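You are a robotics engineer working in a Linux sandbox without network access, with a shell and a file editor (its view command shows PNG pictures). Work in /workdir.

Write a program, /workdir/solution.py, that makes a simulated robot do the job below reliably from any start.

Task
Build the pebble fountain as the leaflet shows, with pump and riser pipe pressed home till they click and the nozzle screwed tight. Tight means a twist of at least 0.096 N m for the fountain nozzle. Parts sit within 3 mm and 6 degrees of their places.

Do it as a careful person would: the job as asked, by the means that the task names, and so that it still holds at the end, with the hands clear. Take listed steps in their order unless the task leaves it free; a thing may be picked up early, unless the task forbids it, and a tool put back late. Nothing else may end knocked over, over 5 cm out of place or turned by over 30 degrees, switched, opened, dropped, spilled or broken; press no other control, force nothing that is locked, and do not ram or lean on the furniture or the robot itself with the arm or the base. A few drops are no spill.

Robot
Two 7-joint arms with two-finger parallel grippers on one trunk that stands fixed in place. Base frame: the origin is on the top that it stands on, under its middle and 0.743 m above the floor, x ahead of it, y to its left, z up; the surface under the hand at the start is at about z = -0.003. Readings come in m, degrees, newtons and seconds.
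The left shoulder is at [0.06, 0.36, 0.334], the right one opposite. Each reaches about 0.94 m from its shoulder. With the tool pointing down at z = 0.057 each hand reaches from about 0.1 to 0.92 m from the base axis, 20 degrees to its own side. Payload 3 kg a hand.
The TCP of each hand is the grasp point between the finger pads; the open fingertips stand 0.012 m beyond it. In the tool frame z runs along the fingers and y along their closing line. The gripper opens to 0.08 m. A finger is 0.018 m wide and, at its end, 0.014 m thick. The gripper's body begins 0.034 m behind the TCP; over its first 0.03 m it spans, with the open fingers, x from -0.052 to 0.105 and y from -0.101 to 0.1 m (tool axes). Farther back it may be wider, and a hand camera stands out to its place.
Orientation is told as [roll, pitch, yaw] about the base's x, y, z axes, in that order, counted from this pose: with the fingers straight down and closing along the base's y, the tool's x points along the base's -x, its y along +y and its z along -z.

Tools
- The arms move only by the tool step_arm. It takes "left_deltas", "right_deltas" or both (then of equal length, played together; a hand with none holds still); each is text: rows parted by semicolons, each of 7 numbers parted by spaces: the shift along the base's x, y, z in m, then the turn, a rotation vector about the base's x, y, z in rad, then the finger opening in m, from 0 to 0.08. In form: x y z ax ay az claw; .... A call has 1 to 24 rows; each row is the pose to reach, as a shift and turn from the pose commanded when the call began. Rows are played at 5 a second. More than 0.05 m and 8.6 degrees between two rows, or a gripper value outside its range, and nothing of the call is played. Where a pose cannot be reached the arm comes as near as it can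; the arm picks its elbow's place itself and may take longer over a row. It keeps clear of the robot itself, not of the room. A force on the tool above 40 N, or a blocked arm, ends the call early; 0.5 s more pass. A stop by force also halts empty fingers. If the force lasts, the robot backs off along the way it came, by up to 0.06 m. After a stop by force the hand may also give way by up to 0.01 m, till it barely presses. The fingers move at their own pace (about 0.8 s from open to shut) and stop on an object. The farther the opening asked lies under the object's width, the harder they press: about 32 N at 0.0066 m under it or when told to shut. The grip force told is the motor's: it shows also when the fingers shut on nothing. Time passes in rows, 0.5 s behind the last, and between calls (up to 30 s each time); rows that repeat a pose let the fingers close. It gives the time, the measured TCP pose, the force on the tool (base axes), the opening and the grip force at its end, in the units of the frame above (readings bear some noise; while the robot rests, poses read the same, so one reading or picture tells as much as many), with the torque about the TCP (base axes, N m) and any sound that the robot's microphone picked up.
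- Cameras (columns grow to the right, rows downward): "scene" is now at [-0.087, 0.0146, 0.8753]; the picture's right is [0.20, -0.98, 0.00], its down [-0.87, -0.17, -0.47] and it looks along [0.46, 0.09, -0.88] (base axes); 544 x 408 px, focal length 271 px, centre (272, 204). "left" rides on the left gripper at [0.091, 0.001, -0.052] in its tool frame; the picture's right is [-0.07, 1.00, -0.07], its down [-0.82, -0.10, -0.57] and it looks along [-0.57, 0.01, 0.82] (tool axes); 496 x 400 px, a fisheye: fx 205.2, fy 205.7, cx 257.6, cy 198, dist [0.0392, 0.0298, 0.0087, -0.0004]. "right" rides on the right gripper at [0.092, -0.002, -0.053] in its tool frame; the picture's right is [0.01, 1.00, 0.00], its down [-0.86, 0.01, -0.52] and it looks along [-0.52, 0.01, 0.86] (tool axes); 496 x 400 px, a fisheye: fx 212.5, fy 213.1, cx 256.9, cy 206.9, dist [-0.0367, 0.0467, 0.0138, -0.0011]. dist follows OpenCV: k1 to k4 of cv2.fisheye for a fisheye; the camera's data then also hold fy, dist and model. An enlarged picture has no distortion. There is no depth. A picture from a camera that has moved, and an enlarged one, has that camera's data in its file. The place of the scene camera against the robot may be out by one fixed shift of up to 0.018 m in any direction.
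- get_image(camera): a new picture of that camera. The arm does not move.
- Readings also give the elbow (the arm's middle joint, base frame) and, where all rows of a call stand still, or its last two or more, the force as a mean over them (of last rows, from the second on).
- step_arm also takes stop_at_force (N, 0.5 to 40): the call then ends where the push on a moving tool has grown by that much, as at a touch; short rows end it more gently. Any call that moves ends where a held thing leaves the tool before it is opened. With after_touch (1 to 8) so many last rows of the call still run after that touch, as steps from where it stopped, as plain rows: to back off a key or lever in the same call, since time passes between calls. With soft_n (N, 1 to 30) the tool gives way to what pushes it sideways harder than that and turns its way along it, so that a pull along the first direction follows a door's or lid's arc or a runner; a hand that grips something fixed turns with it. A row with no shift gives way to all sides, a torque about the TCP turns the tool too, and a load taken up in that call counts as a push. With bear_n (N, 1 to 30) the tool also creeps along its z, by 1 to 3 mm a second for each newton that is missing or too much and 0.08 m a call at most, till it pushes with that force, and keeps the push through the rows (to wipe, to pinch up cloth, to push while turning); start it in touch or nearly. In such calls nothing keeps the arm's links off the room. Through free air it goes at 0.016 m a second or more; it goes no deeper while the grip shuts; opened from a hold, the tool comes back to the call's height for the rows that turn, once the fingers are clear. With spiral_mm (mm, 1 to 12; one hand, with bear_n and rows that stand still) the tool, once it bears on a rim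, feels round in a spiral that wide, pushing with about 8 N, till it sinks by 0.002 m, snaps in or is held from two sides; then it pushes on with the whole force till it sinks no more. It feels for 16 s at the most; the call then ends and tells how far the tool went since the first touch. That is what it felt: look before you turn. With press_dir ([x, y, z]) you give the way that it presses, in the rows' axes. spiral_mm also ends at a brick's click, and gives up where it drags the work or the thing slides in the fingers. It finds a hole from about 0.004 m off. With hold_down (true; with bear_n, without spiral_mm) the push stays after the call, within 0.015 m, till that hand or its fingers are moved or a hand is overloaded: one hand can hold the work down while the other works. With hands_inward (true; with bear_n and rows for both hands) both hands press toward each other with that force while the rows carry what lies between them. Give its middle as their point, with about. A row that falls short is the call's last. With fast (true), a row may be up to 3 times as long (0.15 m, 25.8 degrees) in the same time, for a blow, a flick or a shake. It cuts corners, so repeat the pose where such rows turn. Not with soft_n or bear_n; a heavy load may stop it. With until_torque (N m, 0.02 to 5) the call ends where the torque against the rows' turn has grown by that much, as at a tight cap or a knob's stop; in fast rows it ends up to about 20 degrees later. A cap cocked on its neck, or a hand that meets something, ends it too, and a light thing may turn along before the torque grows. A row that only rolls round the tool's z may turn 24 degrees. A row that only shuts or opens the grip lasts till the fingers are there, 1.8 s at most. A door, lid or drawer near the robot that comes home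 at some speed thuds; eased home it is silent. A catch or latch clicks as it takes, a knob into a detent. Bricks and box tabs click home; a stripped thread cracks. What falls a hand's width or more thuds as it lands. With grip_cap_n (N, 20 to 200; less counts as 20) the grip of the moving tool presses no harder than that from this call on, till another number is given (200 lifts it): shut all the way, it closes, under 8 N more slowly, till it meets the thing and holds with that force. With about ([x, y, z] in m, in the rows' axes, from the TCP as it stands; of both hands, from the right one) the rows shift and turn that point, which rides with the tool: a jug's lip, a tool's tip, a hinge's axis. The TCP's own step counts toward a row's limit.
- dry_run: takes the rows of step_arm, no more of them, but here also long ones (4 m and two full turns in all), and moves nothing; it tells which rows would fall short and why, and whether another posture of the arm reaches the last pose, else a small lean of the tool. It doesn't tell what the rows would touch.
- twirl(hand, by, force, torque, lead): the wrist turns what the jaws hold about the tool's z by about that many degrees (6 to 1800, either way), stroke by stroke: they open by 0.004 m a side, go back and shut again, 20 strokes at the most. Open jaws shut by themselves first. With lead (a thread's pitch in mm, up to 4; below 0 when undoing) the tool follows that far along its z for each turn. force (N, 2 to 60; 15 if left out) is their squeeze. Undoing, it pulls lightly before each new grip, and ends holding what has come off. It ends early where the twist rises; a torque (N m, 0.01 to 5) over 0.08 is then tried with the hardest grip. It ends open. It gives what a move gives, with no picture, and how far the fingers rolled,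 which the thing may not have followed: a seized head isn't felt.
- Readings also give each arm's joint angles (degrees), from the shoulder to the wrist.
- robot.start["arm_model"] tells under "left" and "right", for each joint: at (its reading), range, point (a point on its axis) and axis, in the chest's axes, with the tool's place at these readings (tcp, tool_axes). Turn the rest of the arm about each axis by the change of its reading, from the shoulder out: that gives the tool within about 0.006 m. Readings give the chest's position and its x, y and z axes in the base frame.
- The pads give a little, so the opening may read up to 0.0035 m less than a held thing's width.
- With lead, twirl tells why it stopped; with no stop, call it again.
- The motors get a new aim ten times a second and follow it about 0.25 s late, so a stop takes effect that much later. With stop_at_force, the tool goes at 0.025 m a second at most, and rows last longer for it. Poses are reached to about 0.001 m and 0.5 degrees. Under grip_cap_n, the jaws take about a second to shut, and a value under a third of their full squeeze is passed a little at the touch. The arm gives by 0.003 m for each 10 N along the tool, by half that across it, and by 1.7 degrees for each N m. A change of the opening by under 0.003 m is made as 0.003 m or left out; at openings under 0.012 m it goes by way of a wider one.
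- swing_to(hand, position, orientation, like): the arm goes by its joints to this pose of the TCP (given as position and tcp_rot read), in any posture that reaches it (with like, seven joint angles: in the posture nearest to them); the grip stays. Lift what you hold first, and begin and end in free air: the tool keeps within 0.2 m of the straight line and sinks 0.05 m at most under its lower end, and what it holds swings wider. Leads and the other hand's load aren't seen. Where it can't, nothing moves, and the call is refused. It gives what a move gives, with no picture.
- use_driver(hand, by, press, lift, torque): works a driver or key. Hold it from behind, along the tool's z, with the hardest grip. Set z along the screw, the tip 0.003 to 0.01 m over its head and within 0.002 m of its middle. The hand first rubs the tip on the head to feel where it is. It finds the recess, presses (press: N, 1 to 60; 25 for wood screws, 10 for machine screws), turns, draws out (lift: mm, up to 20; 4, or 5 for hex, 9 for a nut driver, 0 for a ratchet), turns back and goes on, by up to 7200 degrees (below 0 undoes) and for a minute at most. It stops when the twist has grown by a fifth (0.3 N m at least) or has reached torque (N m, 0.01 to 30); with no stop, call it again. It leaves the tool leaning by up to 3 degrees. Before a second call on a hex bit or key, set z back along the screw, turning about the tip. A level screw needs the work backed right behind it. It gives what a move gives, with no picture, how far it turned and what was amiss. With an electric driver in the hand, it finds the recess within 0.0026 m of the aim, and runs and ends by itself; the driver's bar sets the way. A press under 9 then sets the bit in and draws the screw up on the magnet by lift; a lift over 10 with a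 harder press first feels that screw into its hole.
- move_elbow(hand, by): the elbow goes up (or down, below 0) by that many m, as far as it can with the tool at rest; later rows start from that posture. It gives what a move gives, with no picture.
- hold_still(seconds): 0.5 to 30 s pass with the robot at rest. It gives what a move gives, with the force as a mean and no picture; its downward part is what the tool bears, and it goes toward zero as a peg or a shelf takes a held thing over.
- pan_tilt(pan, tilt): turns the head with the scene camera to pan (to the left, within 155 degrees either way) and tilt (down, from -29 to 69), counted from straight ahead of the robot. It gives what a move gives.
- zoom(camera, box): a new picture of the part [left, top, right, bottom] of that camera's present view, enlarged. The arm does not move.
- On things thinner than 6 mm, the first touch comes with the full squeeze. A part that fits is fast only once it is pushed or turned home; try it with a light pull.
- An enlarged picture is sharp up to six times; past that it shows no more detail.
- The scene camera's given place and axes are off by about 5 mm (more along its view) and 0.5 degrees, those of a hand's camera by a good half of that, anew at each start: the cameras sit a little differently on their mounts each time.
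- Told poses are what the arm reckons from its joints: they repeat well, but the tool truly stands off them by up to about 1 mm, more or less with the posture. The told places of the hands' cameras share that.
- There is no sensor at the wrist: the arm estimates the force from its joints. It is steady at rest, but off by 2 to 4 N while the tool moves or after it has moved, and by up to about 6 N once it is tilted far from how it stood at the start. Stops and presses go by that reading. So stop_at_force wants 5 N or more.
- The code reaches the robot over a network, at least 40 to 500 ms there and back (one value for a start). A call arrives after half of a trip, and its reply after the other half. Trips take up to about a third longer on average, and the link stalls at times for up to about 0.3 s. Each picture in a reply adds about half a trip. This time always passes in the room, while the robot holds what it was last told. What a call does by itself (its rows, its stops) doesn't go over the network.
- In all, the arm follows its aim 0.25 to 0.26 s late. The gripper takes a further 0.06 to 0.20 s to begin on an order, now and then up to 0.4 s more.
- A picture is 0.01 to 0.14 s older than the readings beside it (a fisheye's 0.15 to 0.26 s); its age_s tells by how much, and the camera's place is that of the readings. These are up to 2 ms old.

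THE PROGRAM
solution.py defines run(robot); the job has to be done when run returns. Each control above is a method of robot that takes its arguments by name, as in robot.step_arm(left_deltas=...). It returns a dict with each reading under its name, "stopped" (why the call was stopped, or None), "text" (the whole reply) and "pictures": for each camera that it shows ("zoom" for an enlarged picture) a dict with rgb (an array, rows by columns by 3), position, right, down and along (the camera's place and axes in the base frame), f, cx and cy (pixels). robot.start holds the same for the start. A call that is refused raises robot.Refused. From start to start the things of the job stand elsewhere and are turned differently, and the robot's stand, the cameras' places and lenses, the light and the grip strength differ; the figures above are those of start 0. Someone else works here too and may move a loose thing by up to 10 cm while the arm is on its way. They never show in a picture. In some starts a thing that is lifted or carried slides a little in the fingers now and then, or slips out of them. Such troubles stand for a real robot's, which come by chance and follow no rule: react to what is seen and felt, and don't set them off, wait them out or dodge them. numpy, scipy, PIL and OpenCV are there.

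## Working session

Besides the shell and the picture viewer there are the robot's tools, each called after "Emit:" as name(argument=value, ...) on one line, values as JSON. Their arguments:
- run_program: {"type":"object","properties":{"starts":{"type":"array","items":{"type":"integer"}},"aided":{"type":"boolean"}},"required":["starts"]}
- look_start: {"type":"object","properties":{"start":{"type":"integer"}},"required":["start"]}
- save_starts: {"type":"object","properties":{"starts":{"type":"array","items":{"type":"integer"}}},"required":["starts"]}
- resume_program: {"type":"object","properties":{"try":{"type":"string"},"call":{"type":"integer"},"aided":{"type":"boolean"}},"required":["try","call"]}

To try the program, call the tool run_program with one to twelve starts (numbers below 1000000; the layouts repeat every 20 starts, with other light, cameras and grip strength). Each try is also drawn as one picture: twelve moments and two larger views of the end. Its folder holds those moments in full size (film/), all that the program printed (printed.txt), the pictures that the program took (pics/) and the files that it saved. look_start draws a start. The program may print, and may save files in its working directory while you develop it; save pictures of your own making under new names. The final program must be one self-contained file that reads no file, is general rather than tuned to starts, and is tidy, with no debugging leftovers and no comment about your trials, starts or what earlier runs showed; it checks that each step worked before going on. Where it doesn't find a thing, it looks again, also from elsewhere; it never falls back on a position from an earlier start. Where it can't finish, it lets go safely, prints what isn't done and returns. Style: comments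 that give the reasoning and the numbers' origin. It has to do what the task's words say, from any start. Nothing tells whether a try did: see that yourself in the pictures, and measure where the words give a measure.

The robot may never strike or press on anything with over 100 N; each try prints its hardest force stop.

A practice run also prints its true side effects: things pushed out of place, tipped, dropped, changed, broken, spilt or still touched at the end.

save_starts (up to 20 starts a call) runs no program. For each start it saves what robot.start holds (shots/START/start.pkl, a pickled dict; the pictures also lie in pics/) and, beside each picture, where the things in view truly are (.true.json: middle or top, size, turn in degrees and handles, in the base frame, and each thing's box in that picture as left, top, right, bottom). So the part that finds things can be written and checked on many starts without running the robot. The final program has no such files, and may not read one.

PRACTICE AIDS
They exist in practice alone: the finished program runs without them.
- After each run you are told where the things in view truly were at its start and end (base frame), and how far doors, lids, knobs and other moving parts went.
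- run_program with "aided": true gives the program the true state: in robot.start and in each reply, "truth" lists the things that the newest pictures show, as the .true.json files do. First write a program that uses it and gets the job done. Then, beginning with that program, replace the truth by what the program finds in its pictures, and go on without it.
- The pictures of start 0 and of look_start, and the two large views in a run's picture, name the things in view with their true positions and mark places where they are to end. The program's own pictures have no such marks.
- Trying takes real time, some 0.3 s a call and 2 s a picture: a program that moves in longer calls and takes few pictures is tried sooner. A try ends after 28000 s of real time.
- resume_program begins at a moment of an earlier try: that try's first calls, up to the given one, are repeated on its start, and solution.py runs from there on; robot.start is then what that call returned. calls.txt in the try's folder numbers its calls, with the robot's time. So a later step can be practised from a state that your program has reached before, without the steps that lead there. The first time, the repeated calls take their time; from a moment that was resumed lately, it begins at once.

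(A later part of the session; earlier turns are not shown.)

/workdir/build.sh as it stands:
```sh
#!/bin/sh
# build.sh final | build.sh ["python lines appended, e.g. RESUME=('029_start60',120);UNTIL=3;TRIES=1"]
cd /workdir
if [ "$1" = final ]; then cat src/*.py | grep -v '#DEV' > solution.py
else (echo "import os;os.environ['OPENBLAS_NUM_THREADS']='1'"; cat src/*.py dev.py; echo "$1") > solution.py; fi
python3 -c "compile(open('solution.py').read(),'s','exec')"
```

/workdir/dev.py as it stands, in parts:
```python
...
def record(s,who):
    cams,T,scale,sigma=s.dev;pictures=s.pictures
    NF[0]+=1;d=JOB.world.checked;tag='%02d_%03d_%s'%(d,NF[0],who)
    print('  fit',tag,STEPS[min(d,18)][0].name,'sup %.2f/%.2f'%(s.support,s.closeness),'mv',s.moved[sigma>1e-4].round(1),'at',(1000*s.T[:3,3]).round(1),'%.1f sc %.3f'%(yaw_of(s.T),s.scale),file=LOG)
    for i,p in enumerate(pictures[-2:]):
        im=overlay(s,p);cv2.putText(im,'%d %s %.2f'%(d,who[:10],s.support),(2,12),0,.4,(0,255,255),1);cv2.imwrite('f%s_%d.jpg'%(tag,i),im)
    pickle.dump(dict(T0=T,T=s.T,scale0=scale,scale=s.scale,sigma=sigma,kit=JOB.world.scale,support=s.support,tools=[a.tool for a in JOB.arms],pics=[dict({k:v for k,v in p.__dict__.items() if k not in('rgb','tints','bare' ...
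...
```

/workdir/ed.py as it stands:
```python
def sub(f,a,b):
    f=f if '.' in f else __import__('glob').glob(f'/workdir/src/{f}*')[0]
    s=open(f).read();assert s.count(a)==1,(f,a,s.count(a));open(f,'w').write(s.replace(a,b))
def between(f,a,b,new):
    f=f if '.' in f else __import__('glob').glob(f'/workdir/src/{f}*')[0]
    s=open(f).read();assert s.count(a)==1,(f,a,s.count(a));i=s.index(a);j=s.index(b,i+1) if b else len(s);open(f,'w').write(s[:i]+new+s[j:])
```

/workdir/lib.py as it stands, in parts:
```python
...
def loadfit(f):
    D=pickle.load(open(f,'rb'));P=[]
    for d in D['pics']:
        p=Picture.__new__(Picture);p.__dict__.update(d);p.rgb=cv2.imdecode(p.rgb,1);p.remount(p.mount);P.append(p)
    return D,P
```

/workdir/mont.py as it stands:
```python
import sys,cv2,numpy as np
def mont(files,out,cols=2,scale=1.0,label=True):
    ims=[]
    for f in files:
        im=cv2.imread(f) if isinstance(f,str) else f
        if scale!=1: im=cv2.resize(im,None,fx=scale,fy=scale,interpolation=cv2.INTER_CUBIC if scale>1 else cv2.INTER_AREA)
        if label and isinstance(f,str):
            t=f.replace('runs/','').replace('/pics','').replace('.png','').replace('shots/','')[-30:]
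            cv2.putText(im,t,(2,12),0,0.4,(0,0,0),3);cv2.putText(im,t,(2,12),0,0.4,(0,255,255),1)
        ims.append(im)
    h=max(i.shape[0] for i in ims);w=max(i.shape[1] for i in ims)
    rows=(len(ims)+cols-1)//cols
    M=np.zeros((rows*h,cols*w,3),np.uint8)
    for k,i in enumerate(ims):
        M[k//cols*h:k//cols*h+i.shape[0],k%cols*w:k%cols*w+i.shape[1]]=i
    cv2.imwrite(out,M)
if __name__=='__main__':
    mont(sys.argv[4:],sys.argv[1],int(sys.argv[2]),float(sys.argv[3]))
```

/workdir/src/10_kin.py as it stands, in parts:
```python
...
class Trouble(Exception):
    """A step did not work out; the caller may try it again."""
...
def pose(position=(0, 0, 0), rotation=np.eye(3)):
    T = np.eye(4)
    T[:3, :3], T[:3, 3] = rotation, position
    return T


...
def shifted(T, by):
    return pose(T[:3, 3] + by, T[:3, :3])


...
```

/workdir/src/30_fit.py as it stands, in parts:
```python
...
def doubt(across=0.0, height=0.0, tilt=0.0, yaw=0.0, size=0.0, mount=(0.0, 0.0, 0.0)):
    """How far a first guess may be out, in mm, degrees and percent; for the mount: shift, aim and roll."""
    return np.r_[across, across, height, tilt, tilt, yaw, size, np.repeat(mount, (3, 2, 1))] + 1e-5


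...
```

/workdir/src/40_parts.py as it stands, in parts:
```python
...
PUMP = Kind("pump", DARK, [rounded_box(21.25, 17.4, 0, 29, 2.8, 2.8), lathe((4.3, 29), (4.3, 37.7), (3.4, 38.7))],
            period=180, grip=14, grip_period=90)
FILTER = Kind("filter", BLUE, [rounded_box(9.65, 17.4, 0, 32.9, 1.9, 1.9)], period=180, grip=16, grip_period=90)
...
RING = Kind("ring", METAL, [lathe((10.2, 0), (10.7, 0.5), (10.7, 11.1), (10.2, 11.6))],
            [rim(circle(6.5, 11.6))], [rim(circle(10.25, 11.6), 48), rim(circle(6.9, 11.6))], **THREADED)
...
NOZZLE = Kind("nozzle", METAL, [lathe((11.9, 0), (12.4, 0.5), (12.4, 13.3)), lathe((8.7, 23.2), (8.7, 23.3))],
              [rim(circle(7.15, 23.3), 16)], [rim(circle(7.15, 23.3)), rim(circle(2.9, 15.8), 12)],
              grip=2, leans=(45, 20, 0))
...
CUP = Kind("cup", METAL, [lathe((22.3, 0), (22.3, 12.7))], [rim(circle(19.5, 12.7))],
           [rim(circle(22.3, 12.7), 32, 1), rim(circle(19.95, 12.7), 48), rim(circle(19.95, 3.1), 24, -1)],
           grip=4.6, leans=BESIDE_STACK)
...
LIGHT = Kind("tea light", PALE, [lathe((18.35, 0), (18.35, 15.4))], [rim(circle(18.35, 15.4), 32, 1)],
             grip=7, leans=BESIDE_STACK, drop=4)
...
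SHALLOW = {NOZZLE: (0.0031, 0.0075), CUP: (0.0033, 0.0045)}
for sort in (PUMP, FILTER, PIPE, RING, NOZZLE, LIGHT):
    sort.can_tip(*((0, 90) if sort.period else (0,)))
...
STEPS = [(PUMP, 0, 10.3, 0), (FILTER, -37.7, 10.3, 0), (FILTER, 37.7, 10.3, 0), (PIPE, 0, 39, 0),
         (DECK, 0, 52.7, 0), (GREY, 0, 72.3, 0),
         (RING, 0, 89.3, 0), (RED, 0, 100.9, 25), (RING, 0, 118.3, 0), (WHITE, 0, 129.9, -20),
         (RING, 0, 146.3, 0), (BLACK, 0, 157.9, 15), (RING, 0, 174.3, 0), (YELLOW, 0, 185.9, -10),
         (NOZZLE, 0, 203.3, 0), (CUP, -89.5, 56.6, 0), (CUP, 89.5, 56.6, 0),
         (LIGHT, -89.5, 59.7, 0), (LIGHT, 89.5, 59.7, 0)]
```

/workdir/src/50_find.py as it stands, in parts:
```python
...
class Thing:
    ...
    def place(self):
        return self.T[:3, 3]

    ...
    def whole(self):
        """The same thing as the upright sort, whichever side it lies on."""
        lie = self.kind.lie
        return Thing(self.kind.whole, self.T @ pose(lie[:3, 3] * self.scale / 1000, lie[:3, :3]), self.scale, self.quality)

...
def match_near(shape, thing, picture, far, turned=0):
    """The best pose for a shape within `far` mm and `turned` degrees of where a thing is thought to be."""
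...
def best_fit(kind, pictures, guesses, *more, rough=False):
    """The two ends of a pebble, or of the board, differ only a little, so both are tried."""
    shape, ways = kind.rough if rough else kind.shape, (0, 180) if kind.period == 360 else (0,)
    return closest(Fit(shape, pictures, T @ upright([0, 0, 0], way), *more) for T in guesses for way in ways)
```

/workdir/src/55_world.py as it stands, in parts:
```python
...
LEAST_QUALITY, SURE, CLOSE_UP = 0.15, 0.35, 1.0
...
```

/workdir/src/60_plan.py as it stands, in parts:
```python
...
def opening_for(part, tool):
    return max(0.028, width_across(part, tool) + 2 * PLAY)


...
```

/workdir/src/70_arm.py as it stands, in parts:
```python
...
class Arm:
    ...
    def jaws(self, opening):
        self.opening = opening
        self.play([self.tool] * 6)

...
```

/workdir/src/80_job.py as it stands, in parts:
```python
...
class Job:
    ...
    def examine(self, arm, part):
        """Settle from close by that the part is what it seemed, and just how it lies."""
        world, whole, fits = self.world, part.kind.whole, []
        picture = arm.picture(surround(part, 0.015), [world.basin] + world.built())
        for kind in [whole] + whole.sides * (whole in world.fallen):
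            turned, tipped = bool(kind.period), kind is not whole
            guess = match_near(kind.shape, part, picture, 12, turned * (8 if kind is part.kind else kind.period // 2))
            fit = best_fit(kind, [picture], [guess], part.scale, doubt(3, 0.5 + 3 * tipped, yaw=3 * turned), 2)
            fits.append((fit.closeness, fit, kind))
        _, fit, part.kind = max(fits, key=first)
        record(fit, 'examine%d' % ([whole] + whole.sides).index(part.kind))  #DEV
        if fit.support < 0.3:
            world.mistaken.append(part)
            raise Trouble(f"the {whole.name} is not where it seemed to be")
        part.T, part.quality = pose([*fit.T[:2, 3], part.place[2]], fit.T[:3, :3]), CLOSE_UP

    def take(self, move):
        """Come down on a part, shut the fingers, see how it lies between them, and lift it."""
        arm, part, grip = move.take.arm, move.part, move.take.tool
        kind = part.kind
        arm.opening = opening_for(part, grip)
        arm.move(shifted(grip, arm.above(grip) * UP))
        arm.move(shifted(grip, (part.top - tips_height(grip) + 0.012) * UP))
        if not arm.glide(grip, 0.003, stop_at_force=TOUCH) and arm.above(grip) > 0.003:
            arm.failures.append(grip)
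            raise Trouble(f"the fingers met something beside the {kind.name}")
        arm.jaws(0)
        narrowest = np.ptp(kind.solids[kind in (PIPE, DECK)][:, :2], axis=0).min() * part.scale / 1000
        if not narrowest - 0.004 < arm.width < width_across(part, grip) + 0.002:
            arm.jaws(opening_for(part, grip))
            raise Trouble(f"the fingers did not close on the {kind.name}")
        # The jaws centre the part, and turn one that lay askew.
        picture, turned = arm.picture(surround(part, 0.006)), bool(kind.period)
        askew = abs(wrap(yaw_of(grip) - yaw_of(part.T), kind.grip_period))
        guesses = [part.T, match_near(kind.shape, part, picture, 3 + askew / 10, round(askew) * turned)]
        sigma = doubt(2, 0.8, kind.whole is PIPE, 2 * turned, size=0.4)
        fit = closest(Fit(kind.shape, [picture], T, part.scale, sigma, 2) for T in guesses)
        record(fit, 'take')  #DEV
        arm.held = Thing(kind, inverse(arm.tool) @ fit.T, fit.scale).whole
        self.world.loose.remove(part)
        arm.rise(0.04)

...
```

```bash
cd /workdir && grep -h "examine" runs/03[6-9]*/log.txt | grep "  fit" | awk '{n=$3; if($4!="sup") n=n"_"$4; for(i=1;i<=NF;i++) if($i=="sup") s=$(i+1); print n, s}' | sed 's/\// /' | sort -k1,1 -k2,2n | awk '{a[$1]=a[$1]" "$2} END{for(k in a) print k, substr(a[k],1,110)}'; cat src/30_fit.py
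```

```text
yellow_pebble  0.76 0.80 0.86 0.99
pipe  0.54 0.60 0.61 0.66 0.66 0.67 0.72 0.73 0.80
black_pebble  0.67 0.79 0.80 0.81
grey_pebble  0.68 0.72 0.81 0.81 0.89 0.97
pump  0.84 0.85 0.85 0.86 0.86 0.86 0.88 0.88 0.88 0.89 0.90 0.90 0.90 0.91 0.91 0.91 0.92 0.92 0.93 0.99
ring  0.60 0.61 0.67 0.71 0.73 0.75 0.76 0.78 0.79 0.80 0.80 0.81 0.82 0.83 0.83 0.85 0.86 0.92 0.94 0.96 0.96 1.00
red_pebble  0.80 0.80 0.88 0.91 0.92 0.96 0.96 0.97
deck  0.68 0.69 0.69 0.73 0.79 0.79 0.80 0.80 0.80 0.81 0.90 0.91 0.91 0.91
tea_light  0.72 0.79 0.81 0.82 0.82 0.83
cup  0.57 0.76 0.76 0.79 0.81 0.84 0.85 0.88 0.88
filter  0.97 0.98 0.98 1.00 1.00 1.00 1.00 1.00 1.00 1.00 1.00 1.00 1.00 1.00 1.00 1.00 1.00 1.00 1.00 1.00 1.00 1.00
nozzle  0.82 0.83 0.87
white_pebble  0.88 0.91 0.91 0.97


# ---------------------------------------------------------------- edge models

def circle(radius, z, n=48, x=0.0, squash=1.0):
    a = np.arange(n) * 2 * np.pi / n
    return np.c_[x + radius * np.cos(a), squash * radius * np.sin(a), np.full(n, float(z))]


def rectangle(hx, hy, z, x=0.0):
    return np.array([[x + hx, hy, z], [x - hx, hy, z], [x - hx, -hy, z], [x + hx, -hy, z]], float)


def lathe(*profile):
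    return np.concatenate([circle(r, z) for r, z in profile])


def slab(hx, hy, low, high, x=0.0, y=0.0):
    return np.r_[rectangle(hx, hy, low, x), rectangle(hx, hy, high, x)] + [0, y, 0]


def rounded_box(hx, hy, low, high, corner, fillet):
    arc = [(corner - fillet * (1 - np.cos(a)), fillet * (1 - np.sin(a))) for a in np.radians([0, 30, 60, 90])]
    post = np.concatenate([circle(r, z, 12) for r, drop in arc for z in (low + drop, high - drop)])
    return (rectangle(hx - corner, hy - corner, 0)[:, None] + post).reshape(-1, 3)


def along_loop(corners, n, view=np.zeros(3)):
    """n points on a closed polygon, evenly spaced as seen along `view`, with its directions there."""
    sides = np.roll(corners, -1, 0) - corners
    lengths = np.linalg.norm(sides - np.outer(sides @ view, view), axis=1)
    ends = np.cumsum(lengths)
    at = (np.arange(n) + 0.5) * ends[-1] / n
    i = np.searchsorted(ends, at)
    return corners[i] + sides[i] * (1 - (ends[i] - at) / lengths[i])[:, None], unit(sides[i])


def outline(cloud, n=64):
    """The silhouette of a convex cloud, as a function of the eye's place."""
    middle = cloud.mean(0)

    def edges(eye):
        view = unit(middle - eye)
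        c = (cloud - eye) @ np.c_[np.linalg.svd(view[None])[2][1:].T, view]
        hull = cv2.convexHull(np.float32(1000 * c[:, :2] / c[:, 2:]), returnPoints=False)
        return along_loop(cloud[hull[:, 0]], n, view)
    return edges


def rim(corners, n=32, side=0):
    """A level edge: all of it, or only where its outside (1) or inside (-1) faces the eye."""
    points, directions = along_loop(corners, n)

    def edges(eye):
        keep = side * np.sum(np.cross(directions, UP) * (eye - points), 1) >= 0
        return points[keep], directions[keep]
    return edges


def only(edges, test):
    """The edges at those points x, y, z that pass the test."""
    def some(eye):
        points, directions = edges(eye)
        return points[test(*points.T)], directions[test(*points.T)]
    return some


def line(a, b):
    """A straight edge, less its corners."""
    points = np.linspace(a, b, int(np.linalg.norm(b - a)))[1:-1]
    return lambda eye: (points, np.tile(unit(b - a), (len(points), 1)))


def fingertips(opening):
    """The edges of the dark pads and their white backs, in the tool's frame, as the hand's camera sees them."""
    edges = np.array([[[8.75, 9.2, 8.8], [8.75, 9.3, -5.3]], [[8.75, 13.8, 9.3], [8.75, 14.15, -5.4]],
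                      [[8.75, 8, -5.5], [-8.75, 8.3, -5.2]], [[-8.75, 8.3, -5.2], [-8.75, 0, -5.2]],
                      [[-8.75, 0, -5.2], [-8.75, 0, 1.4]], [[6.7, 0, 11.4], [6.7, 13, 11.4]]]) + [0, 500 * opening, 0]
    return [line(*edge * [1, side, 1]) for edge in edges for side in (1, -1)]


def model_edges(shape, T, scale, picture):
    """Points and directions, in the base frame, of a shape (a list of edges in mm) at pose T."""
    size = scale / 1000
    found = [edges(apply(inverse(T), picture.eye) / size) for edges in shape]
    points, directions = (np.concatenate(x) for x in zip(*found))
    return apply(T, points * size), directions @ T[:3, :3].T


def edge_pixels(picture, points, directions):
    pixels = picture.project(points)
    tangents = unit(picture.project(points + 1e-4 * directions) - pixels)
    return pixels, tangents[..., ::-1] * [1, -1]


def pixels_per_mm(picture, point):
    view = unit(point - picture.eye)
    across = np.cross(view, picture.T[:3, :2].T)
    steps = picture.project(point + 0.001 * unit(across)) - picture.project(point)
    return np.linalg.norm(steps, axis=1).mean()


def seek_edges(picture, image, pixels, normals, reach):
    """Along each normal, the offset (px) and contrast of the best edge within about `reach` px."""
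    steps = np.arange(-int(2 * reach) - 2, int(2 * reach) + 3.0)
    line = pixels[:, None] + steps[:, None] * normals[:, None]
    tangents = (normals[:, ::-1] * [1, -1])[:, None]
    profile = sum(picture.sample(line + k * tangents, image) for k in (-2, 0, 2)) / 3
    slope = np.linalg.norm((profile[:, 2:] - profile[:, :-2]) @ OPPONENT.T, axis=2)
    before, here, after = slope[:, :-2], slope[:, 1:-1], slope[:, 2:]
    steps = steps[2:-2]
    worth = here * (here >= before) * (here >= after) / (profile[:, 2:-2].mean(2) + DARK_LEVEL)
    pick = np.arange(len(pixels)), np.argmax(np.sqrt(worth) * np.exp(-0.5 * (steps / reach) ** 2), 1)
    bend = np.maximum(2 * here[pick] - before[pick] - after[pick], 1e-6)
    return steps[pick[1]] + np.clip((after[pick] - before[pick]) / (2 * bend), -1, 1), worth[pick]


def nudged(T, by):
    """T shifted by by[:3] (mm) and turned about its own origin by by[3:6] (degrees)."""
    return pose(T[:3, 3] + by[:3] / 1000, from_rotvec(np.radians(by[3:6])) @ T[:3, :3])


def doubt(across=0.0, height=0.0, tilt=0.0, yaw=0.0, size=0.0, mount=(0.0, 0.0, 0.0)):
    """How far a first guess may be out, in mm, degrees and percent; for the mount: shift, aim and roll."""
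    return np.r_[across, across, height, tilt, tilt, yaw, size, np.repeat(mount, (3, 2, 1))] + 1e-5


class Fit:
    """A shape laid onto the edges in some pictures, by robust least squares.

    `reach` (mm) is how far from the first guess edges are sought; it narrows round by round.
    `support` is the share of the shape's visible edges that the pictures then bear out.
    """

    def __init__(self, shape, pictures, T, scale, sigma, reach=3.0):
        self.shape, self.pictures = shape, pictures
        images = [picture.smooth() for picture in pictures]
        mounts = [picture.mount for picture in pictures]
        x = np.zeros(len(sigma))
        reaches = np.r_[reach, np.geomspace(reach, 0.3, 2 + int(2.5 * np.log(reach / 0.3))), 0.3]
        for k, reach in enumerate(np.r_[reaches, 0.3]):
            self.T, self.scale = nudged(T, x), scale * (1 + x[6] / 100)
            for picture, mount in zip(pictures, mounts):
                picture.remount(nudged(mount, x[7:]))
            parts = [self.equations(*pair, reach) for pair in zip(pictures, images)]
            J, miss, contrast = (np.concatenate(column) for column in zip(*parts))
            if k == len(reaches):
                break
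            step = np.zeros(len(x))
            for spread in (4.0, 2.0, 1.0, 1.0):
                weight = (contrast / (contrast + 0.05)) ** 2 / (spread + (miss - J @ step) ** 2)
                normal = J.T @ (weight[:, None] * J) + np.diag(sigma ** -2.0)
                step = np.linalg.solve(normal, J.T @ (weight * miss) - x / sigma**2)
            x += step
        self.moved = x
        self.seen = len(miss) / sum(len(model_edges(shape, self.T, 1, picture)[0]) for picture in pictures)
        self.support = np.sum((contrast > 0.03) & (abs(miss) < 2.5)) / max(len(miss), 20)
        self.closeness = np.sum((contrast > 0.03) / (1 + miss**2)) / max(len(miss), 20)

    def equations(self, picture, image, reach):
        """For each edge point: how the unknowns move it, how far off it lies, and its contrast."""
        points, directions = model_edges(self.shape, self.T, self.scale, picture)
        pixels, normals = edge_pixels(picture, points, directions)
        seen = picture.shows(points)
        if not seen.any():
            return np.zeros((0, 13)), np.zeros(0), np.zeros(0)
        points, pixels, normals = points[seen], pixels[seen], normals[seen]
        reach = max(1.5, reach * pixels_per_mm(picture, points.mean(0)))
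        miss, contrast = seek_edges(picture, image, pixels, normals, reach)
        moved = picture.project(points[:, None] + 1e-4 * np.eye(3)) - pixels[:, None]
        slope = 10 * np.sum(moved * normals[:, None], 2)  # px for each mm of shift
        arm, ray = (1000 * (points - T[:3, 3]) for T in (self.T, picture.carrier))
        axes = picture.carrier[:3, :3]
        J = np.c_[slope, np.radians(np.cross(arm, slope)), np.sum(arm * slope, 1) / 100,
                  -slope @ axes, -np.radians(np.cross(ray, slope)) @ axes]
        return J / (0.3 * reach), miss / (0.3 * reach), contrast
```

```bash
cd /workdir && cat src/60_plan.py
```

```text
# ---------------------------------------------------------------- planning

PARKED = np.array([-35.0, -35, 0, 130, 0, 85, 0])  # folded up and swung outward, for either arm
AT_EASE = np.array([0.0, 20, 0, 120, 0, 60, -45])
HOVER = 0.09    # m above its work from where a hand takes its first look
PLAY = 0.004    # m between a part and each open finger
KEEP_OFF, SQUEEZE = 0.036, 0.025  # m: the robot stops so far from its own body, or up to so much nearer
MOST_FALL = 0.012  # m that a part may be let fall on the mat, if the hand can go no lower
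NO_LOAD = np.zeros((0, 4))
YAWS = np.arange(0, 360, 15)

# Where a hand works: the tool's pose, the height above it at which swings end, and the postures up there.
Station = namedtuple("Station", "arm tool rise postures strain")
# Taking a part at a station and bringing it to a goal, which is its seat if the move is direct.
Move = namedtuple("Move", "cost part take goal direct")


@lru_cache(maxsize=None)
def hand_skin(opening_mm):
    """Points on the hand, and the room (m) to be left under each: only the fingers feel a touch."""
    palm, pads = skin(PALM, 0.008), skin(fingers(opening_mm / 1000), 0.005)
    return np.r_[palm, pads], np.r_[np.full(len(palm), 0.003), np.zeros(len(pads))]


def look_up(heights, step, points):
    cell = np.clip(np.rint((points[..., :2] - MAP_FROM) / step), 0, np.array(heights.shape) - 1).astype(int)
    return heights[cell[..., 0], cell[..., 1]]


def stamp(heights, cloud, margin):
    hull = cv2.convexHull(np.float32(cloud[:, :2]))
    grown = (hull + circle(margin, 0, 12)[:, :2] - MAP_FROM).reshape(-1, 2)
    corners = cv2.convexHull(np.int32(16 * grown[:, ::-1] / FINE))
    cv2.fillConvexPoly(heights, corners, cloud[:, 2].max() + 0.0005, shift=4)


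def load_balls(part, tool):
    """Spheres round a held part, in the tool's frame."""
    points = apply(inverse(tool), skin(part.boxes(), 0.02))
    return balls(list(0.025 * np.unique(np.rint(points / 0.025), axis=0)), 0.02)


def tips_height(tool):
    return apply(tool, rectangle(FINGER_HALF_WIDTH, 0, FINGER_TIP))[:, 2].min()


def width_across(part, tool):
    """How wide the part is where the fingers close on it."""
    cloud = np.concatenate([solid for solid in part.solids() if solid[:, 2].max() > tips_height(tool)]) - tool[:3, 3]
    contour = along_loop(cloud[cv2.convexHull(np.float32(1000 * cloud[:, :2]), returnPoints=False)[:, 0]], 100, UP)[0]
    closing = tool[:3, 1]
    return np.ptp(contour[abs(contour @ np.cross(closing, UP)) < FINGER_HALF_WIDTH + 0.002] @ closing)


def opening_for(part, tool):
    return max(0.028, width_across(part, tool) + 2 * PLAY)


def grip_on(part, yaw, lean):
    """The tool's pose with the fingers' lowest edge at the part's grip height, beside its middle."""
    a = np.radians(abs(lean))
    height = part.kind.grip * part.scale / 1000 + FINGER_TIP * np.cos(a) + FINGER_HALF_WIDTH * np.sin(a)
    # 3 mm toward the wrist at full lean: that centres the pads' lowest corners, and the pipe passes the palm.
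    return part.T @ upright([0, 0, 0], yaw) @ pose([0.003 * lean / 45, 0, height], tool_axes(0, lean))


def equivalents(thing):
    """All poses in which a part looks as it does in this one."""
    return [thing.T @ upright([0, 0, 0], yaw) for yaw in YAWS if yaw % (thing.kind.period or 1) == 0]


class Planner:
    """Plans against a map of heights, so a hand that is clear at its work is clear all the way up."""

    def __init__(self, world, arms, leave_out=None, berth=0.01):
        self.world, self.arms = world, arms
        self.floors, self.known = {}, {}
        ratio = round(COARSE / FINE)
        rough = world.surroundings()
        rough = np.maximum(rough, cv2.dilate(rough * (rough > 0.05), disc(berth / COARSE)))
        self.heights = np.float32(world.table + look_up(rough, COARSE, map_cells(FINE, 0)))
        if world.basin:
            stamp(self.heights, world.basin.solids()[0], 0.002)
            for hollow in HOLLOWS:
                stamp(self.heights, apply(world.basin.T, hollow * world.scale / 1000), 0)
        # Loose things have only been seen from afar, to about 5 mm.
        solids = [(solid[:, 2].max(), solid, margin)
                  for things, margin in ((world.built(), 0.0015), ([world.board] + world.loose, 0.004))
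                  for thing in things if thing not in (None, leave_out) for solid in thing.solids()]
        for leaflet, share in product(world.leaflets, np.linspace(0, 1, 60)):  # a ramp, with its prop behind
            back, half, top = LEAFLET_FACE[3] * leaflet.scale / 1000
            stair = apply(leaflet.T, rectangle(back, half, share * top, (1 + share) * back))
            solids.append((stair[0, 2], stair, 0.004 + 0.008 * share))
        tops = np.full_like(self.heights, world.table)
        for _, solid, margin in sorted(solids, key=first):
            stamp(tops, solid, margin)
        self.heights = np.maximum(self.heights, tops)
        self.coarse = cv2.dilate(self.heights, np.ones((ratio, ratio), np.uint8))[::ratio, ::ratio]

    def lift_needed(self, tool, opening):
        """How far the hand has to stay above this pose."""
        key = round(1000 * opening), tuple(np.round(tool, 4).ravel())
            points, room = hand_skin(key[0])
            points = apply(tool, points)
            self.known[key] = max(0.0, np.max(look_up(self.heights, FINE, points) + room - points[:, 2]))

    def passes(self, part):
        """Whether a carried part is 8 mm above all that is under it."""
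        points = skin(part.boxes(), 0.008)
        return np.all(points[:, 2] > look_up(self.heights, FINE, points) + 0.008)

    def sunk(self, spheres):
        """How far each sphere of each posture would have to rise to keep about 15 mm off all on the map."""
        depths = -spheres[..., 2]
        sizes = np.rint((spheres[:1, :, 3].ravel() + 0.015) / COARSE).astype(int)
        for size in set(sizes):
            if size not in self.floors:
                steps = np.arange(-size, size + 1)
                bowl = COARSE * np.sqrt(np.maximum(size**2 - steps**2 - steps[:, None]**2, 0))
                self.floors[size] = ndimage.grey_dilation(self.coarse, footprint=disc(size), structure=bowl)
            depths[:, sizes == size] += look_up(self.floors[size], COARSE, spheres[:, sizes == size])
        return depths

    def aloft(self, spheres):
        return np.all(self.sunk(spheres) < 0, 1)

    def margins(self, arm, q, load=None):
        """For each posture: whether it keeps off the room, and what it has to spare to its joints' ends and the robot.

        Without `load`, the hand may be down at its work."""
        T, upper, fore = arm_balls(arm.kinematics, q)
        hand = hand_balls(T, NO_LOAD if load is None else load)
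        links = np.concatenate([upper, fore], 1)
        pairs = ((links, arm.neighbour), (links, POST_BALLS), (hand, arm.neighbour), (hand, arm.stand), (hand, upper),
                 (fore, arm.stand), (fore[:, 5:], upper[:, :2]))
        gaps = np.column_stack([gap(*pair) - KEEP_OFF for pair in pairs])
        # The post's spheres are generous at its foot, where only the hand comes.
        spare = np.c_[(arm.kinematics.slack(q) - 4) / 100, 2 * gap(hand, POST_BALLS), gaps]
        return self.aloft(links) & (load is None or self.aloft(hand)), spare

    def rise_needed(self, tool, least, load):
        """How far straight up the hand has to go before it may swing."""
        spheres = hand_balls(tool[None], load, 0.01)
        over_all = self.world.table + TALLEST + spheres[..., 3] - spheres[..., 2]  # no height helps with the wall
        return max(least, np.minimum(self.sunk(spheres), over_all).max() + 0.005)

    def station(self, arm, tool, least=HOVER, load=NO_LOAD):
        """The postures from which this arm can go straight down to a pose; None if there are none."""
        key = arm, round(least, 3), len(load) > 0, tuple(np.round(tool, 3).ravel())
            kinematics, rise = arm.kinematics, self.rise_needed(tool, least, load)
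            q = kinematics.postures(tool)
            strain = np.zeros(len(q))
            for lift, carrying in ((0, None), (rise / 2, None), (rise / 2, load)):
                q = np.nan_to_num(kinematics.follow(q, lift * UP), nan=999)
                clear, spare = self.margins(arm, q, carrying)
                squeezed = -spare.min(1, initial=0) / SQUEEZE
                clear &= squeezed < 1
                q = q[clear]
                strain = np.maximum(strain[clear], kinematics.strain(q, AT_EASE) + 10 * squeezed[clear])
            strain += np.minimum(abs(q - arm.q).max(1) / 40, 1) + abs(q - arm.q).sum(1) / 1000
            strain += 4 * sum(np.allclose(tool[:2], T[:2], atol=[0.3] * 3 + [0.03]) for T in arm.failures)
            self.known[key] = Station(arm, tool, rise, q[np.argsort(strain)[:8]], strain.min()) if len(q) else None

    def can_sidestep(self, arm, tool, offset):
        """Whether the hand, which is straight above `tool`, can carry its part from there sideways."""
        down = arm.kinematics.follow(arm.q, (tool - arm.tool)[:3, 3])
        q = np.nan_to_num(np.r_[down, arm.kinematics.follow(np.nan_to_num(down), offset)], nan=999)
        clear, spare = self.margins(arm, q)
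        return clear[1] and np.all(spare[1] >= np.minimum(spare[0], 0)) and all(
            self.lift_needed(shifted(T, -0.01 * UP), arm.width) == 0 and self.passes(arm.part(T))
            for T in (shifted(tool, share * offset) for share in (1, 0.67, 0.33)))

    def route(self, arm, goals, load, rng, direct):
        """Postures to pass, on straight lines in joint space, from the present one to one of the goals."""
        def passable(path):
            legs = [np.linspace(a, b, 2 + int(abs(b - a).max() / 2)) for a, b in zip(path, path[1:])]
            clear, spare = self.margins(arm, np.concatenate(legs), load)
            # An arm that already stands too near something in the room gets 10 degrees to come clear.
            return clear[0 if clear[0] else 6:].all() and np.all(spare > spare[[0, -1]].min(0, initial=0.003) - 0.003)

        def raised(q, by):
            up = arm.kinematics.follow(q, by * UP)[0]
            return up if np.isfinite(up).all() else q

        for k in range(0 if direct else 16, 400):
            goal, by = goals[k // 4 % len(goals)], 0.1 * (k % 4)
            path = [arm.q, raised(arm.q, by), raised(goal, by), goal] if by else [arm.q, goal]
            if k >= 16:
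                middle = (path[len(path) // 2 - 1] + path[len(path) // 2]) / 2
                path.insert(len(path) // 2, middle + rng.random() * (PARKED - middle) + rng.normal(0, 15, 7))
            if passable(path):
                for skip in range(len(path) - 2, 0, -1):
                    if direct and passable([path[skip - 1], path[skip + 1]]):
                        del path[skip]
                return path[1:]
        raise Trouble(f"the {arm.hand} arm finds no clear way")

    def grips(self, part, lean, skew, step):
        """Ways to take the part, each with its opening and its drawback; up to `skew` degrees off square."""
        for yaw in np.arange(0, 360, step):
            askew, grip = abs(wrap(yaw, part.kind.whole.grip_period)), grip_on(part.whole, yaw, lean)
            # On a part that lies on its side, only some of them come from above with the fingers level.
            if askew <= skew and abs(grip[2, 1]) < 0.06 and grip[2, 2] < -0.6:
                opening = opening_for(part, grip)
                higher = self.lift_needed(grip, opening)
                if opening <= WIDEST and higher <= np.ptp(part.solids()[0][:, 2]) / 4:
                    yield shifted(grip, higher * UP), opening, askew / 10 + 200 * higher

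    def delivery(self, arm, tool, opening, load, most_drop=0.0, clearance=0.0):
        """The station for letting go of a part, as near above this pose as the hand fits."""
        drop = self.lift_needed(tool, opening)
        if drop > most_drop + 0.0005:
            return None
        station = self.station(arm, shifted(tool, drop * UP), clearance - drop + 0.05, load)
        return station and station._replace(strain=station.strain + 50 * drop)

    def transfer(self, part, goals, leans, skew=0, step=15, **limits):
        """The easiest way for one hand to bring a part to one of some poses."""
        best = None
        for rank, lean in enumerate(leans):
            if best and best.cost < 6 + rank:  # easy enough: the later leans are second choices
                break
            for grip, opening, drawback in self.grips(part, lean, skew, step):
                load = load_balls(part, grip)
                for arm in self.arms:
                    take = self.station(arm, grip, self.rise_needed(grip, HOVER, load))
                    for goal in goals if take else ():
                        leave = self.delivery(arm, goal @ inverse(part.whole.T) @ grip, opening, load, **limits)
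                        if leave and (not best or take.strain + leave.strain + drawback + rank < best.cost):
                            best = Move(take.strain + leave.strain + drawback + rank, part, take, goal, True)
        return best

    def free_spots(self, part):
        """Places on the bare mat where a part can be put down, the roomiest and handiest first."""
        cells = map_cells(COARSE, self.world.table)
        bare = self.coarse < self.world.table + 0.001
        for x, y, radius in ROBOT_FEET:
            bare &= np.linalg.norm(cells[..., :2] - [x, y], axis=2) > radius
        room = COARSE * ndimage.distance_transform_edt(bare & self.world.bare)
        merit = np.minimum(room, 0.12) - 0.1 * np.linalg.norm(cells[..., :2] - [0.4, 0], axis=2)
        merit[room < part.kind.radius / 1000 + 0.005] = -np.inf
        while np.isfinite(merit.max()):
            spot = cells.reshape(-1, 3)[merit.argmax()]
            yield spot
            merit[np.linalg.norm(cells - spot, axis=2) < 0.05] = -np.inf

    def limits(self, seat):
        """How far the part may drop into its seat, and from how high above it has to come."""
        entry = max(thing.top for thing in [self.world.basin] + self.world.built() if thing.overlaps(seat))
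        return dict(most_drop=seat.kind.drop / 1000, clearance=entry - seat.place[2])

    def fitting(self, part, seat):
        """A move that brings the part straight to its seat."""
        return self.transfer(part, equivalents(seat), part.kind.leans, **self.limits(seat))

    def staging(self, part, seat):
        """A move that lays the part where, and as, a hand can take it to its seat."""
        kind = part.kind.whole
        skew = 90 if kind.period == 360 else 0  # a pebble has no flat sides that would turn it square
        leans, drop = ((0, 10, -10, 20, -20, 30, 45), 0) if kind is part.kind else (part.kind.leans, MOST_FALL)
        for step, spot in product((15, 5), islice(self.free_spots(part), 6)):
            for yaw in (0, 90, 45, -45, -90, 135, -135, 180)[:8 * kind.period // 360 or 1]:
                staged = Thing(kind, upright(spot, yaw_of(seat.T) + yaw), part.scale)
                later = self.fitting(staged, seat)
                move = later and self.transfer(part, equivalents(staged), leans, skew, step, most_drop=drop)
                if move:
                    return move._replace(cost=move.cost + later.cost, direct=False)
        return None
```

```bash
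cd /workdir && cat lib.py vf.py py | head -120
```

```text
import glob,pickle,time,sys
for f in sorted(glob.glob('src/*.py')): exec(compile(open(f).read(),f,'exec'))
from mont import mont
np.set_printoptions(suppress=True,precision=2,linewidth=200)
SURV=sorted(glob.glob('runs/02[78]_start*/survey.pkl'))
STARTS=[int(f[14:16]) for f in SURV]
def surv(s): return pickle.load(open([f for f in SURV if f'start{s}/' in f][0],'rb'))
def survpics(S):
    K={h:Kinematics(S['start'],h) for h in HANDS};out=[]
    for cam,key,d,L in S['pics']:
        sc=cubes(POST_BALLS[:-1])
        for h in HANDS:
            T,u,f=arm_balls(K[h],L[h+'_joint angles'])
            sc+=cubes(np.r_[u[0],f[0],stand_balls(K[h].shoulder)])+[T[0]@B for B in PALM+fingers(.08)]
        p=Picture(d,None,np.eye(4),sc,key!='zoom');p.camera=cam;out.append(p)
    return out
def drawon(pic,things,gamma=.7,label=True):
    im=(255*(pic.rgb[:,:,::-1]/255.)**gamma).astype(np.uint8)
    for t in things:
        P,_=model_edges(t.kind.shape if hasattr(t,'kind') else t.shape,t.T,t.scale,pic)
        U=pic.project(P)[pic.shows(P)]
        for u in U: cv2.circle(im,tuple((u*16).round().astype(int)),14,(255,0,255),-1,cv2.LINE_AA,4)
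        if len(U) and label and hasattr(t,'kind'): cv2.putText(im,'%s %.2f'%(t.kind.name[:3],t.quality),tuple(U.max(0).astype(int)),0,.4,(0,255,255),1)
    return im
NAMES={'fountain basin':BASIN,'filter cartridge':FILTER,'candle cup':CUP,'white pebble':WHITE,'grey pebble':GREY,'fountain deck':DECK,'black pebble':BLACK,'red pebble':RED,'tea light':LIGHT,'spacer ring':RING,'fountain pump':PUMP,'yellow pebble':YELLOW}
def trueworld(s):
    S=surv(s);P=survpics(S);tr=S['truth'][0]
    for p in P:
        if p.whole: tone=mat_tone(p,0)
        p.tints,p.bare=against(tones(p),tone,MAT_SPREAD)
    W=World();W.basin=Thing(BASIN,upright([*tr['centre'][:2],tr['foot_top_z'][0]],tr['yaw']),tr['size'][0]/.251)
    W.basin.T=upright(W.basin.place,-90+wrap(yaw_of(W.basin.T)+90,180));W.line_up_scene(P[:9])
    for p in P: p.remount(W.mounts[p.camera]);p.screens+=W.basin.boxes()
    return S,P,W
exec(open('learn.py').read())

KINDS={k.name:k for k in {s[0] for s in STEPS}}
class FakeArm:
    def __init__(s,start,h):
        s.hand=h;s.kinematics=Kinematics(start,h);s.stand=stand_balls(s.kinematics.shoulder);s.failures=[];s.q=PARKED
        o=Kinematics(start,HANDS[h=='left']);T,u,f=arm_balls(o,PARKED)
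        s.neighbour=np.r_[stand_balls(o.shoulder),u[0],f[0],hand_balls(T,NO_LOAD)[0]]
def loadworld(s):
    D=pickle.load(open(f'tmp/w{s}.pkl','rb'));W=World();W.basin=Thing(BASIN,D['basin'],D['scale']);W.board=Thing(BOARD,D['board'],W.scale);W.clutter=D['clutter'];W.bare=D.get('bare')
    W.loose=[Thing(KINDS[n],T,W.scale,q) for n,T,q in D['loose']]
    W.leaflets=[Thing(LEAFLET,*l) for l in D.get('leaflets',[])]
    return W,[FakeArm(D['start'],h) for h in HANDS]
def mapimg(pl):
    h=np.clip((pl.heights-pl.world.table)/.35,0,1)**.5
    return cv2.applyColorMap(np.uint8(255*h),cv2.COLORMAP_TURBO)[::-1,::-1][50:620,100:1000]

def loadfit(f):
    D=pickle.load(open(f,'rb'));P=[]
    for d in D['pics']:
        p=Picture.__new__(Picture);p.__dict__.update(d);p.rgb=cv2.imdecode(p.rgb,1);p.remount(p.mount);P.append(p)
    return D,P
# vf.py SHAPE size RUN/tag ... : full-size overlays of saved fits, cropped round the model
import sys,glob
from lib import *
from mont import mont
from types import SimpleNamespace as NS
ims=[];size=int(sys.argv[2])
for a in sys.argv[3:]:
    r,t=a.split('/');D,P=loadfit(glob.glob(f'runs/{r}*/f*{t}*.pkl')[0]);sh=eval(sys.argv[1]);sh=getattr(sh,'shape',sh)
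    for p in P:
        im=drawon(p,[NS(shape=sh,T=D['T'],scale=D['scale'])],.9)
        U=p.project(model_edges(sh,D['T'],D['scale'],p)[0]);c=(U.min(0)+U.max(0))/2;h=np.ptp(U,axis=0).max()*1.3
        ims.append(cv2.resize(cv2.getRectSubPix(im,(int(h),int(h)),tuple(c)),(size,size),interpolation=cv2.INTER_CUBIC)[::-1,::-1].copy())
        cv2.putText(ims[-1],'%s %.1fpx/mm'%(a,pixels_per_mm(p,model_edges(sh,D['T'],D['scale'],p)[0][0])),(2,12),0,.4,(255,0,0),1)
mont(ims,'tmp/a.png',min(len(ims),1400//size))
#!/bin/sh
cd /workdir
OPENBLAS_NUM_THREADS=1 PYTHONPATH=/workdir:$PYTHONPATH exec python3 "$@"
```

```bash
cd /workdir && cat > tmp/x.py <<'E'
from lib import *
from collections import defaultdict
R=defaultdict(list)
for f in sorted(glob.glob('runs/03[6-9]*/f*examine0.pkl')):
    step=int(f.split('/')[-1][1:3]);kind=STEPS[step][0]
    other={RING:NOZZLE,NOZZLE:RING,CUP:LIGHT,LIGHT:CUP}.get(kind)
    if not other: continue
    D,P=loadfit(f);out=[]
    for k in (kind,other):
        part=Thing(k,shifted(D['T'],np.array([.003,.002,0])),D['scale0'])
        g=match_near(k.shape,part,P[0],12);fit=best_fit(k,P,[g],part.scale,doubt(3,.5),2)
        out+=[fit.support,fit.closeness]
    R[kind.name].append(out)
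for k,v in R.items():
    v=np.array(v);print(k,len(v),'min right',v[:,:2].min(0),'max wrong',v[:,2:].max(0),'mean wrong',v[:,2:].mean(0),'min margin',(v[:,1]-v[:,3]).min())
E
./py tmp/x.py
```

```text
ring 22 min right [0.61 0.39] max wrong [0.46 0.24] mean wrong [0.3  0.17] min margin 0.17658170968234485
nozzle 3 min right [0.87 0.66] max wrong [0.4  0.24] mean wrong [0.34 0.2 ] min margin 0.4252405192109747
cup 9 min right [0.75 0.55] max wrong [0.97 0.84] mean wrong [0.77 0.58] min margin -0.15934054692319088
tea light 6 min right [0.74 0.63] max wrong [0.42 0.27] mean wrong [0.29 0.18] min margin 0.36416722477256974
```

```bash
cd /workdir && cat > tmp/e.py <<'E'
from ed import *
sub('80','''        for kind in [whole] + whole.sides * (whole in world.fallen):
            turned, tipped = bool(kind.period), kind is not whole
''','''        for kind in [whole] + whole.sides * (whole in world.fallen) + LOOK_ALIKES.get(whole, []):
            turned, tipped = bool(kind.period), kind is not kind.whole
''')
sub('80','''        _, fit, part.kind = max(fits, key=first)
        record(fit, 'examine%d' % ([whole] + whole.sides).index(part.kind))  #DEV
        if fit.support < 0.3:
            world.mistaken.append(part)
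            raise Trouble(f"the {whole.name} is not where it seemed to be")
        part.T, part.quality = pose([*fit.T[:2, 3], part.place[2]], fit.T[:3, :3]), CLOSE_UP
''','''        _, fit, kind = max(fits, key=first)
        record(fit, 'examine%d' % ([kind.whole] + whole.sides).index(kind))  #DEV
        if fit.support < 0.4 or kind.whole is not whole:
            world.mistaken.append(part)
            raise Trouble(f"the {whole.name} is not where it seemed to be")
        part.kind, part.T, part.quality = kind, pose([*fit.T[:2, 3], part.place[2]], fit.T[:3, :3]), CLOSE_UP
''')
sub('80','''            arm.jaws(opening_for(part, grip))
            raise Trouble(f"the fingers did not''','''            arm.jaws(opening_for(part, grip))
            self.world.mistaken.append(part)
            raise Trouble(f"the fingers did not''')
sub('40','''for sort in (PUMP, FILTER''','''LOOK_ALIKES = {RING: [NOZZLE], NOZZLE: [RING]}
for sort in (PUMP, FILTER''')
E
./py tmp/e.py && ./build.sh "TRIES=4"
```

```text
(no output)
```

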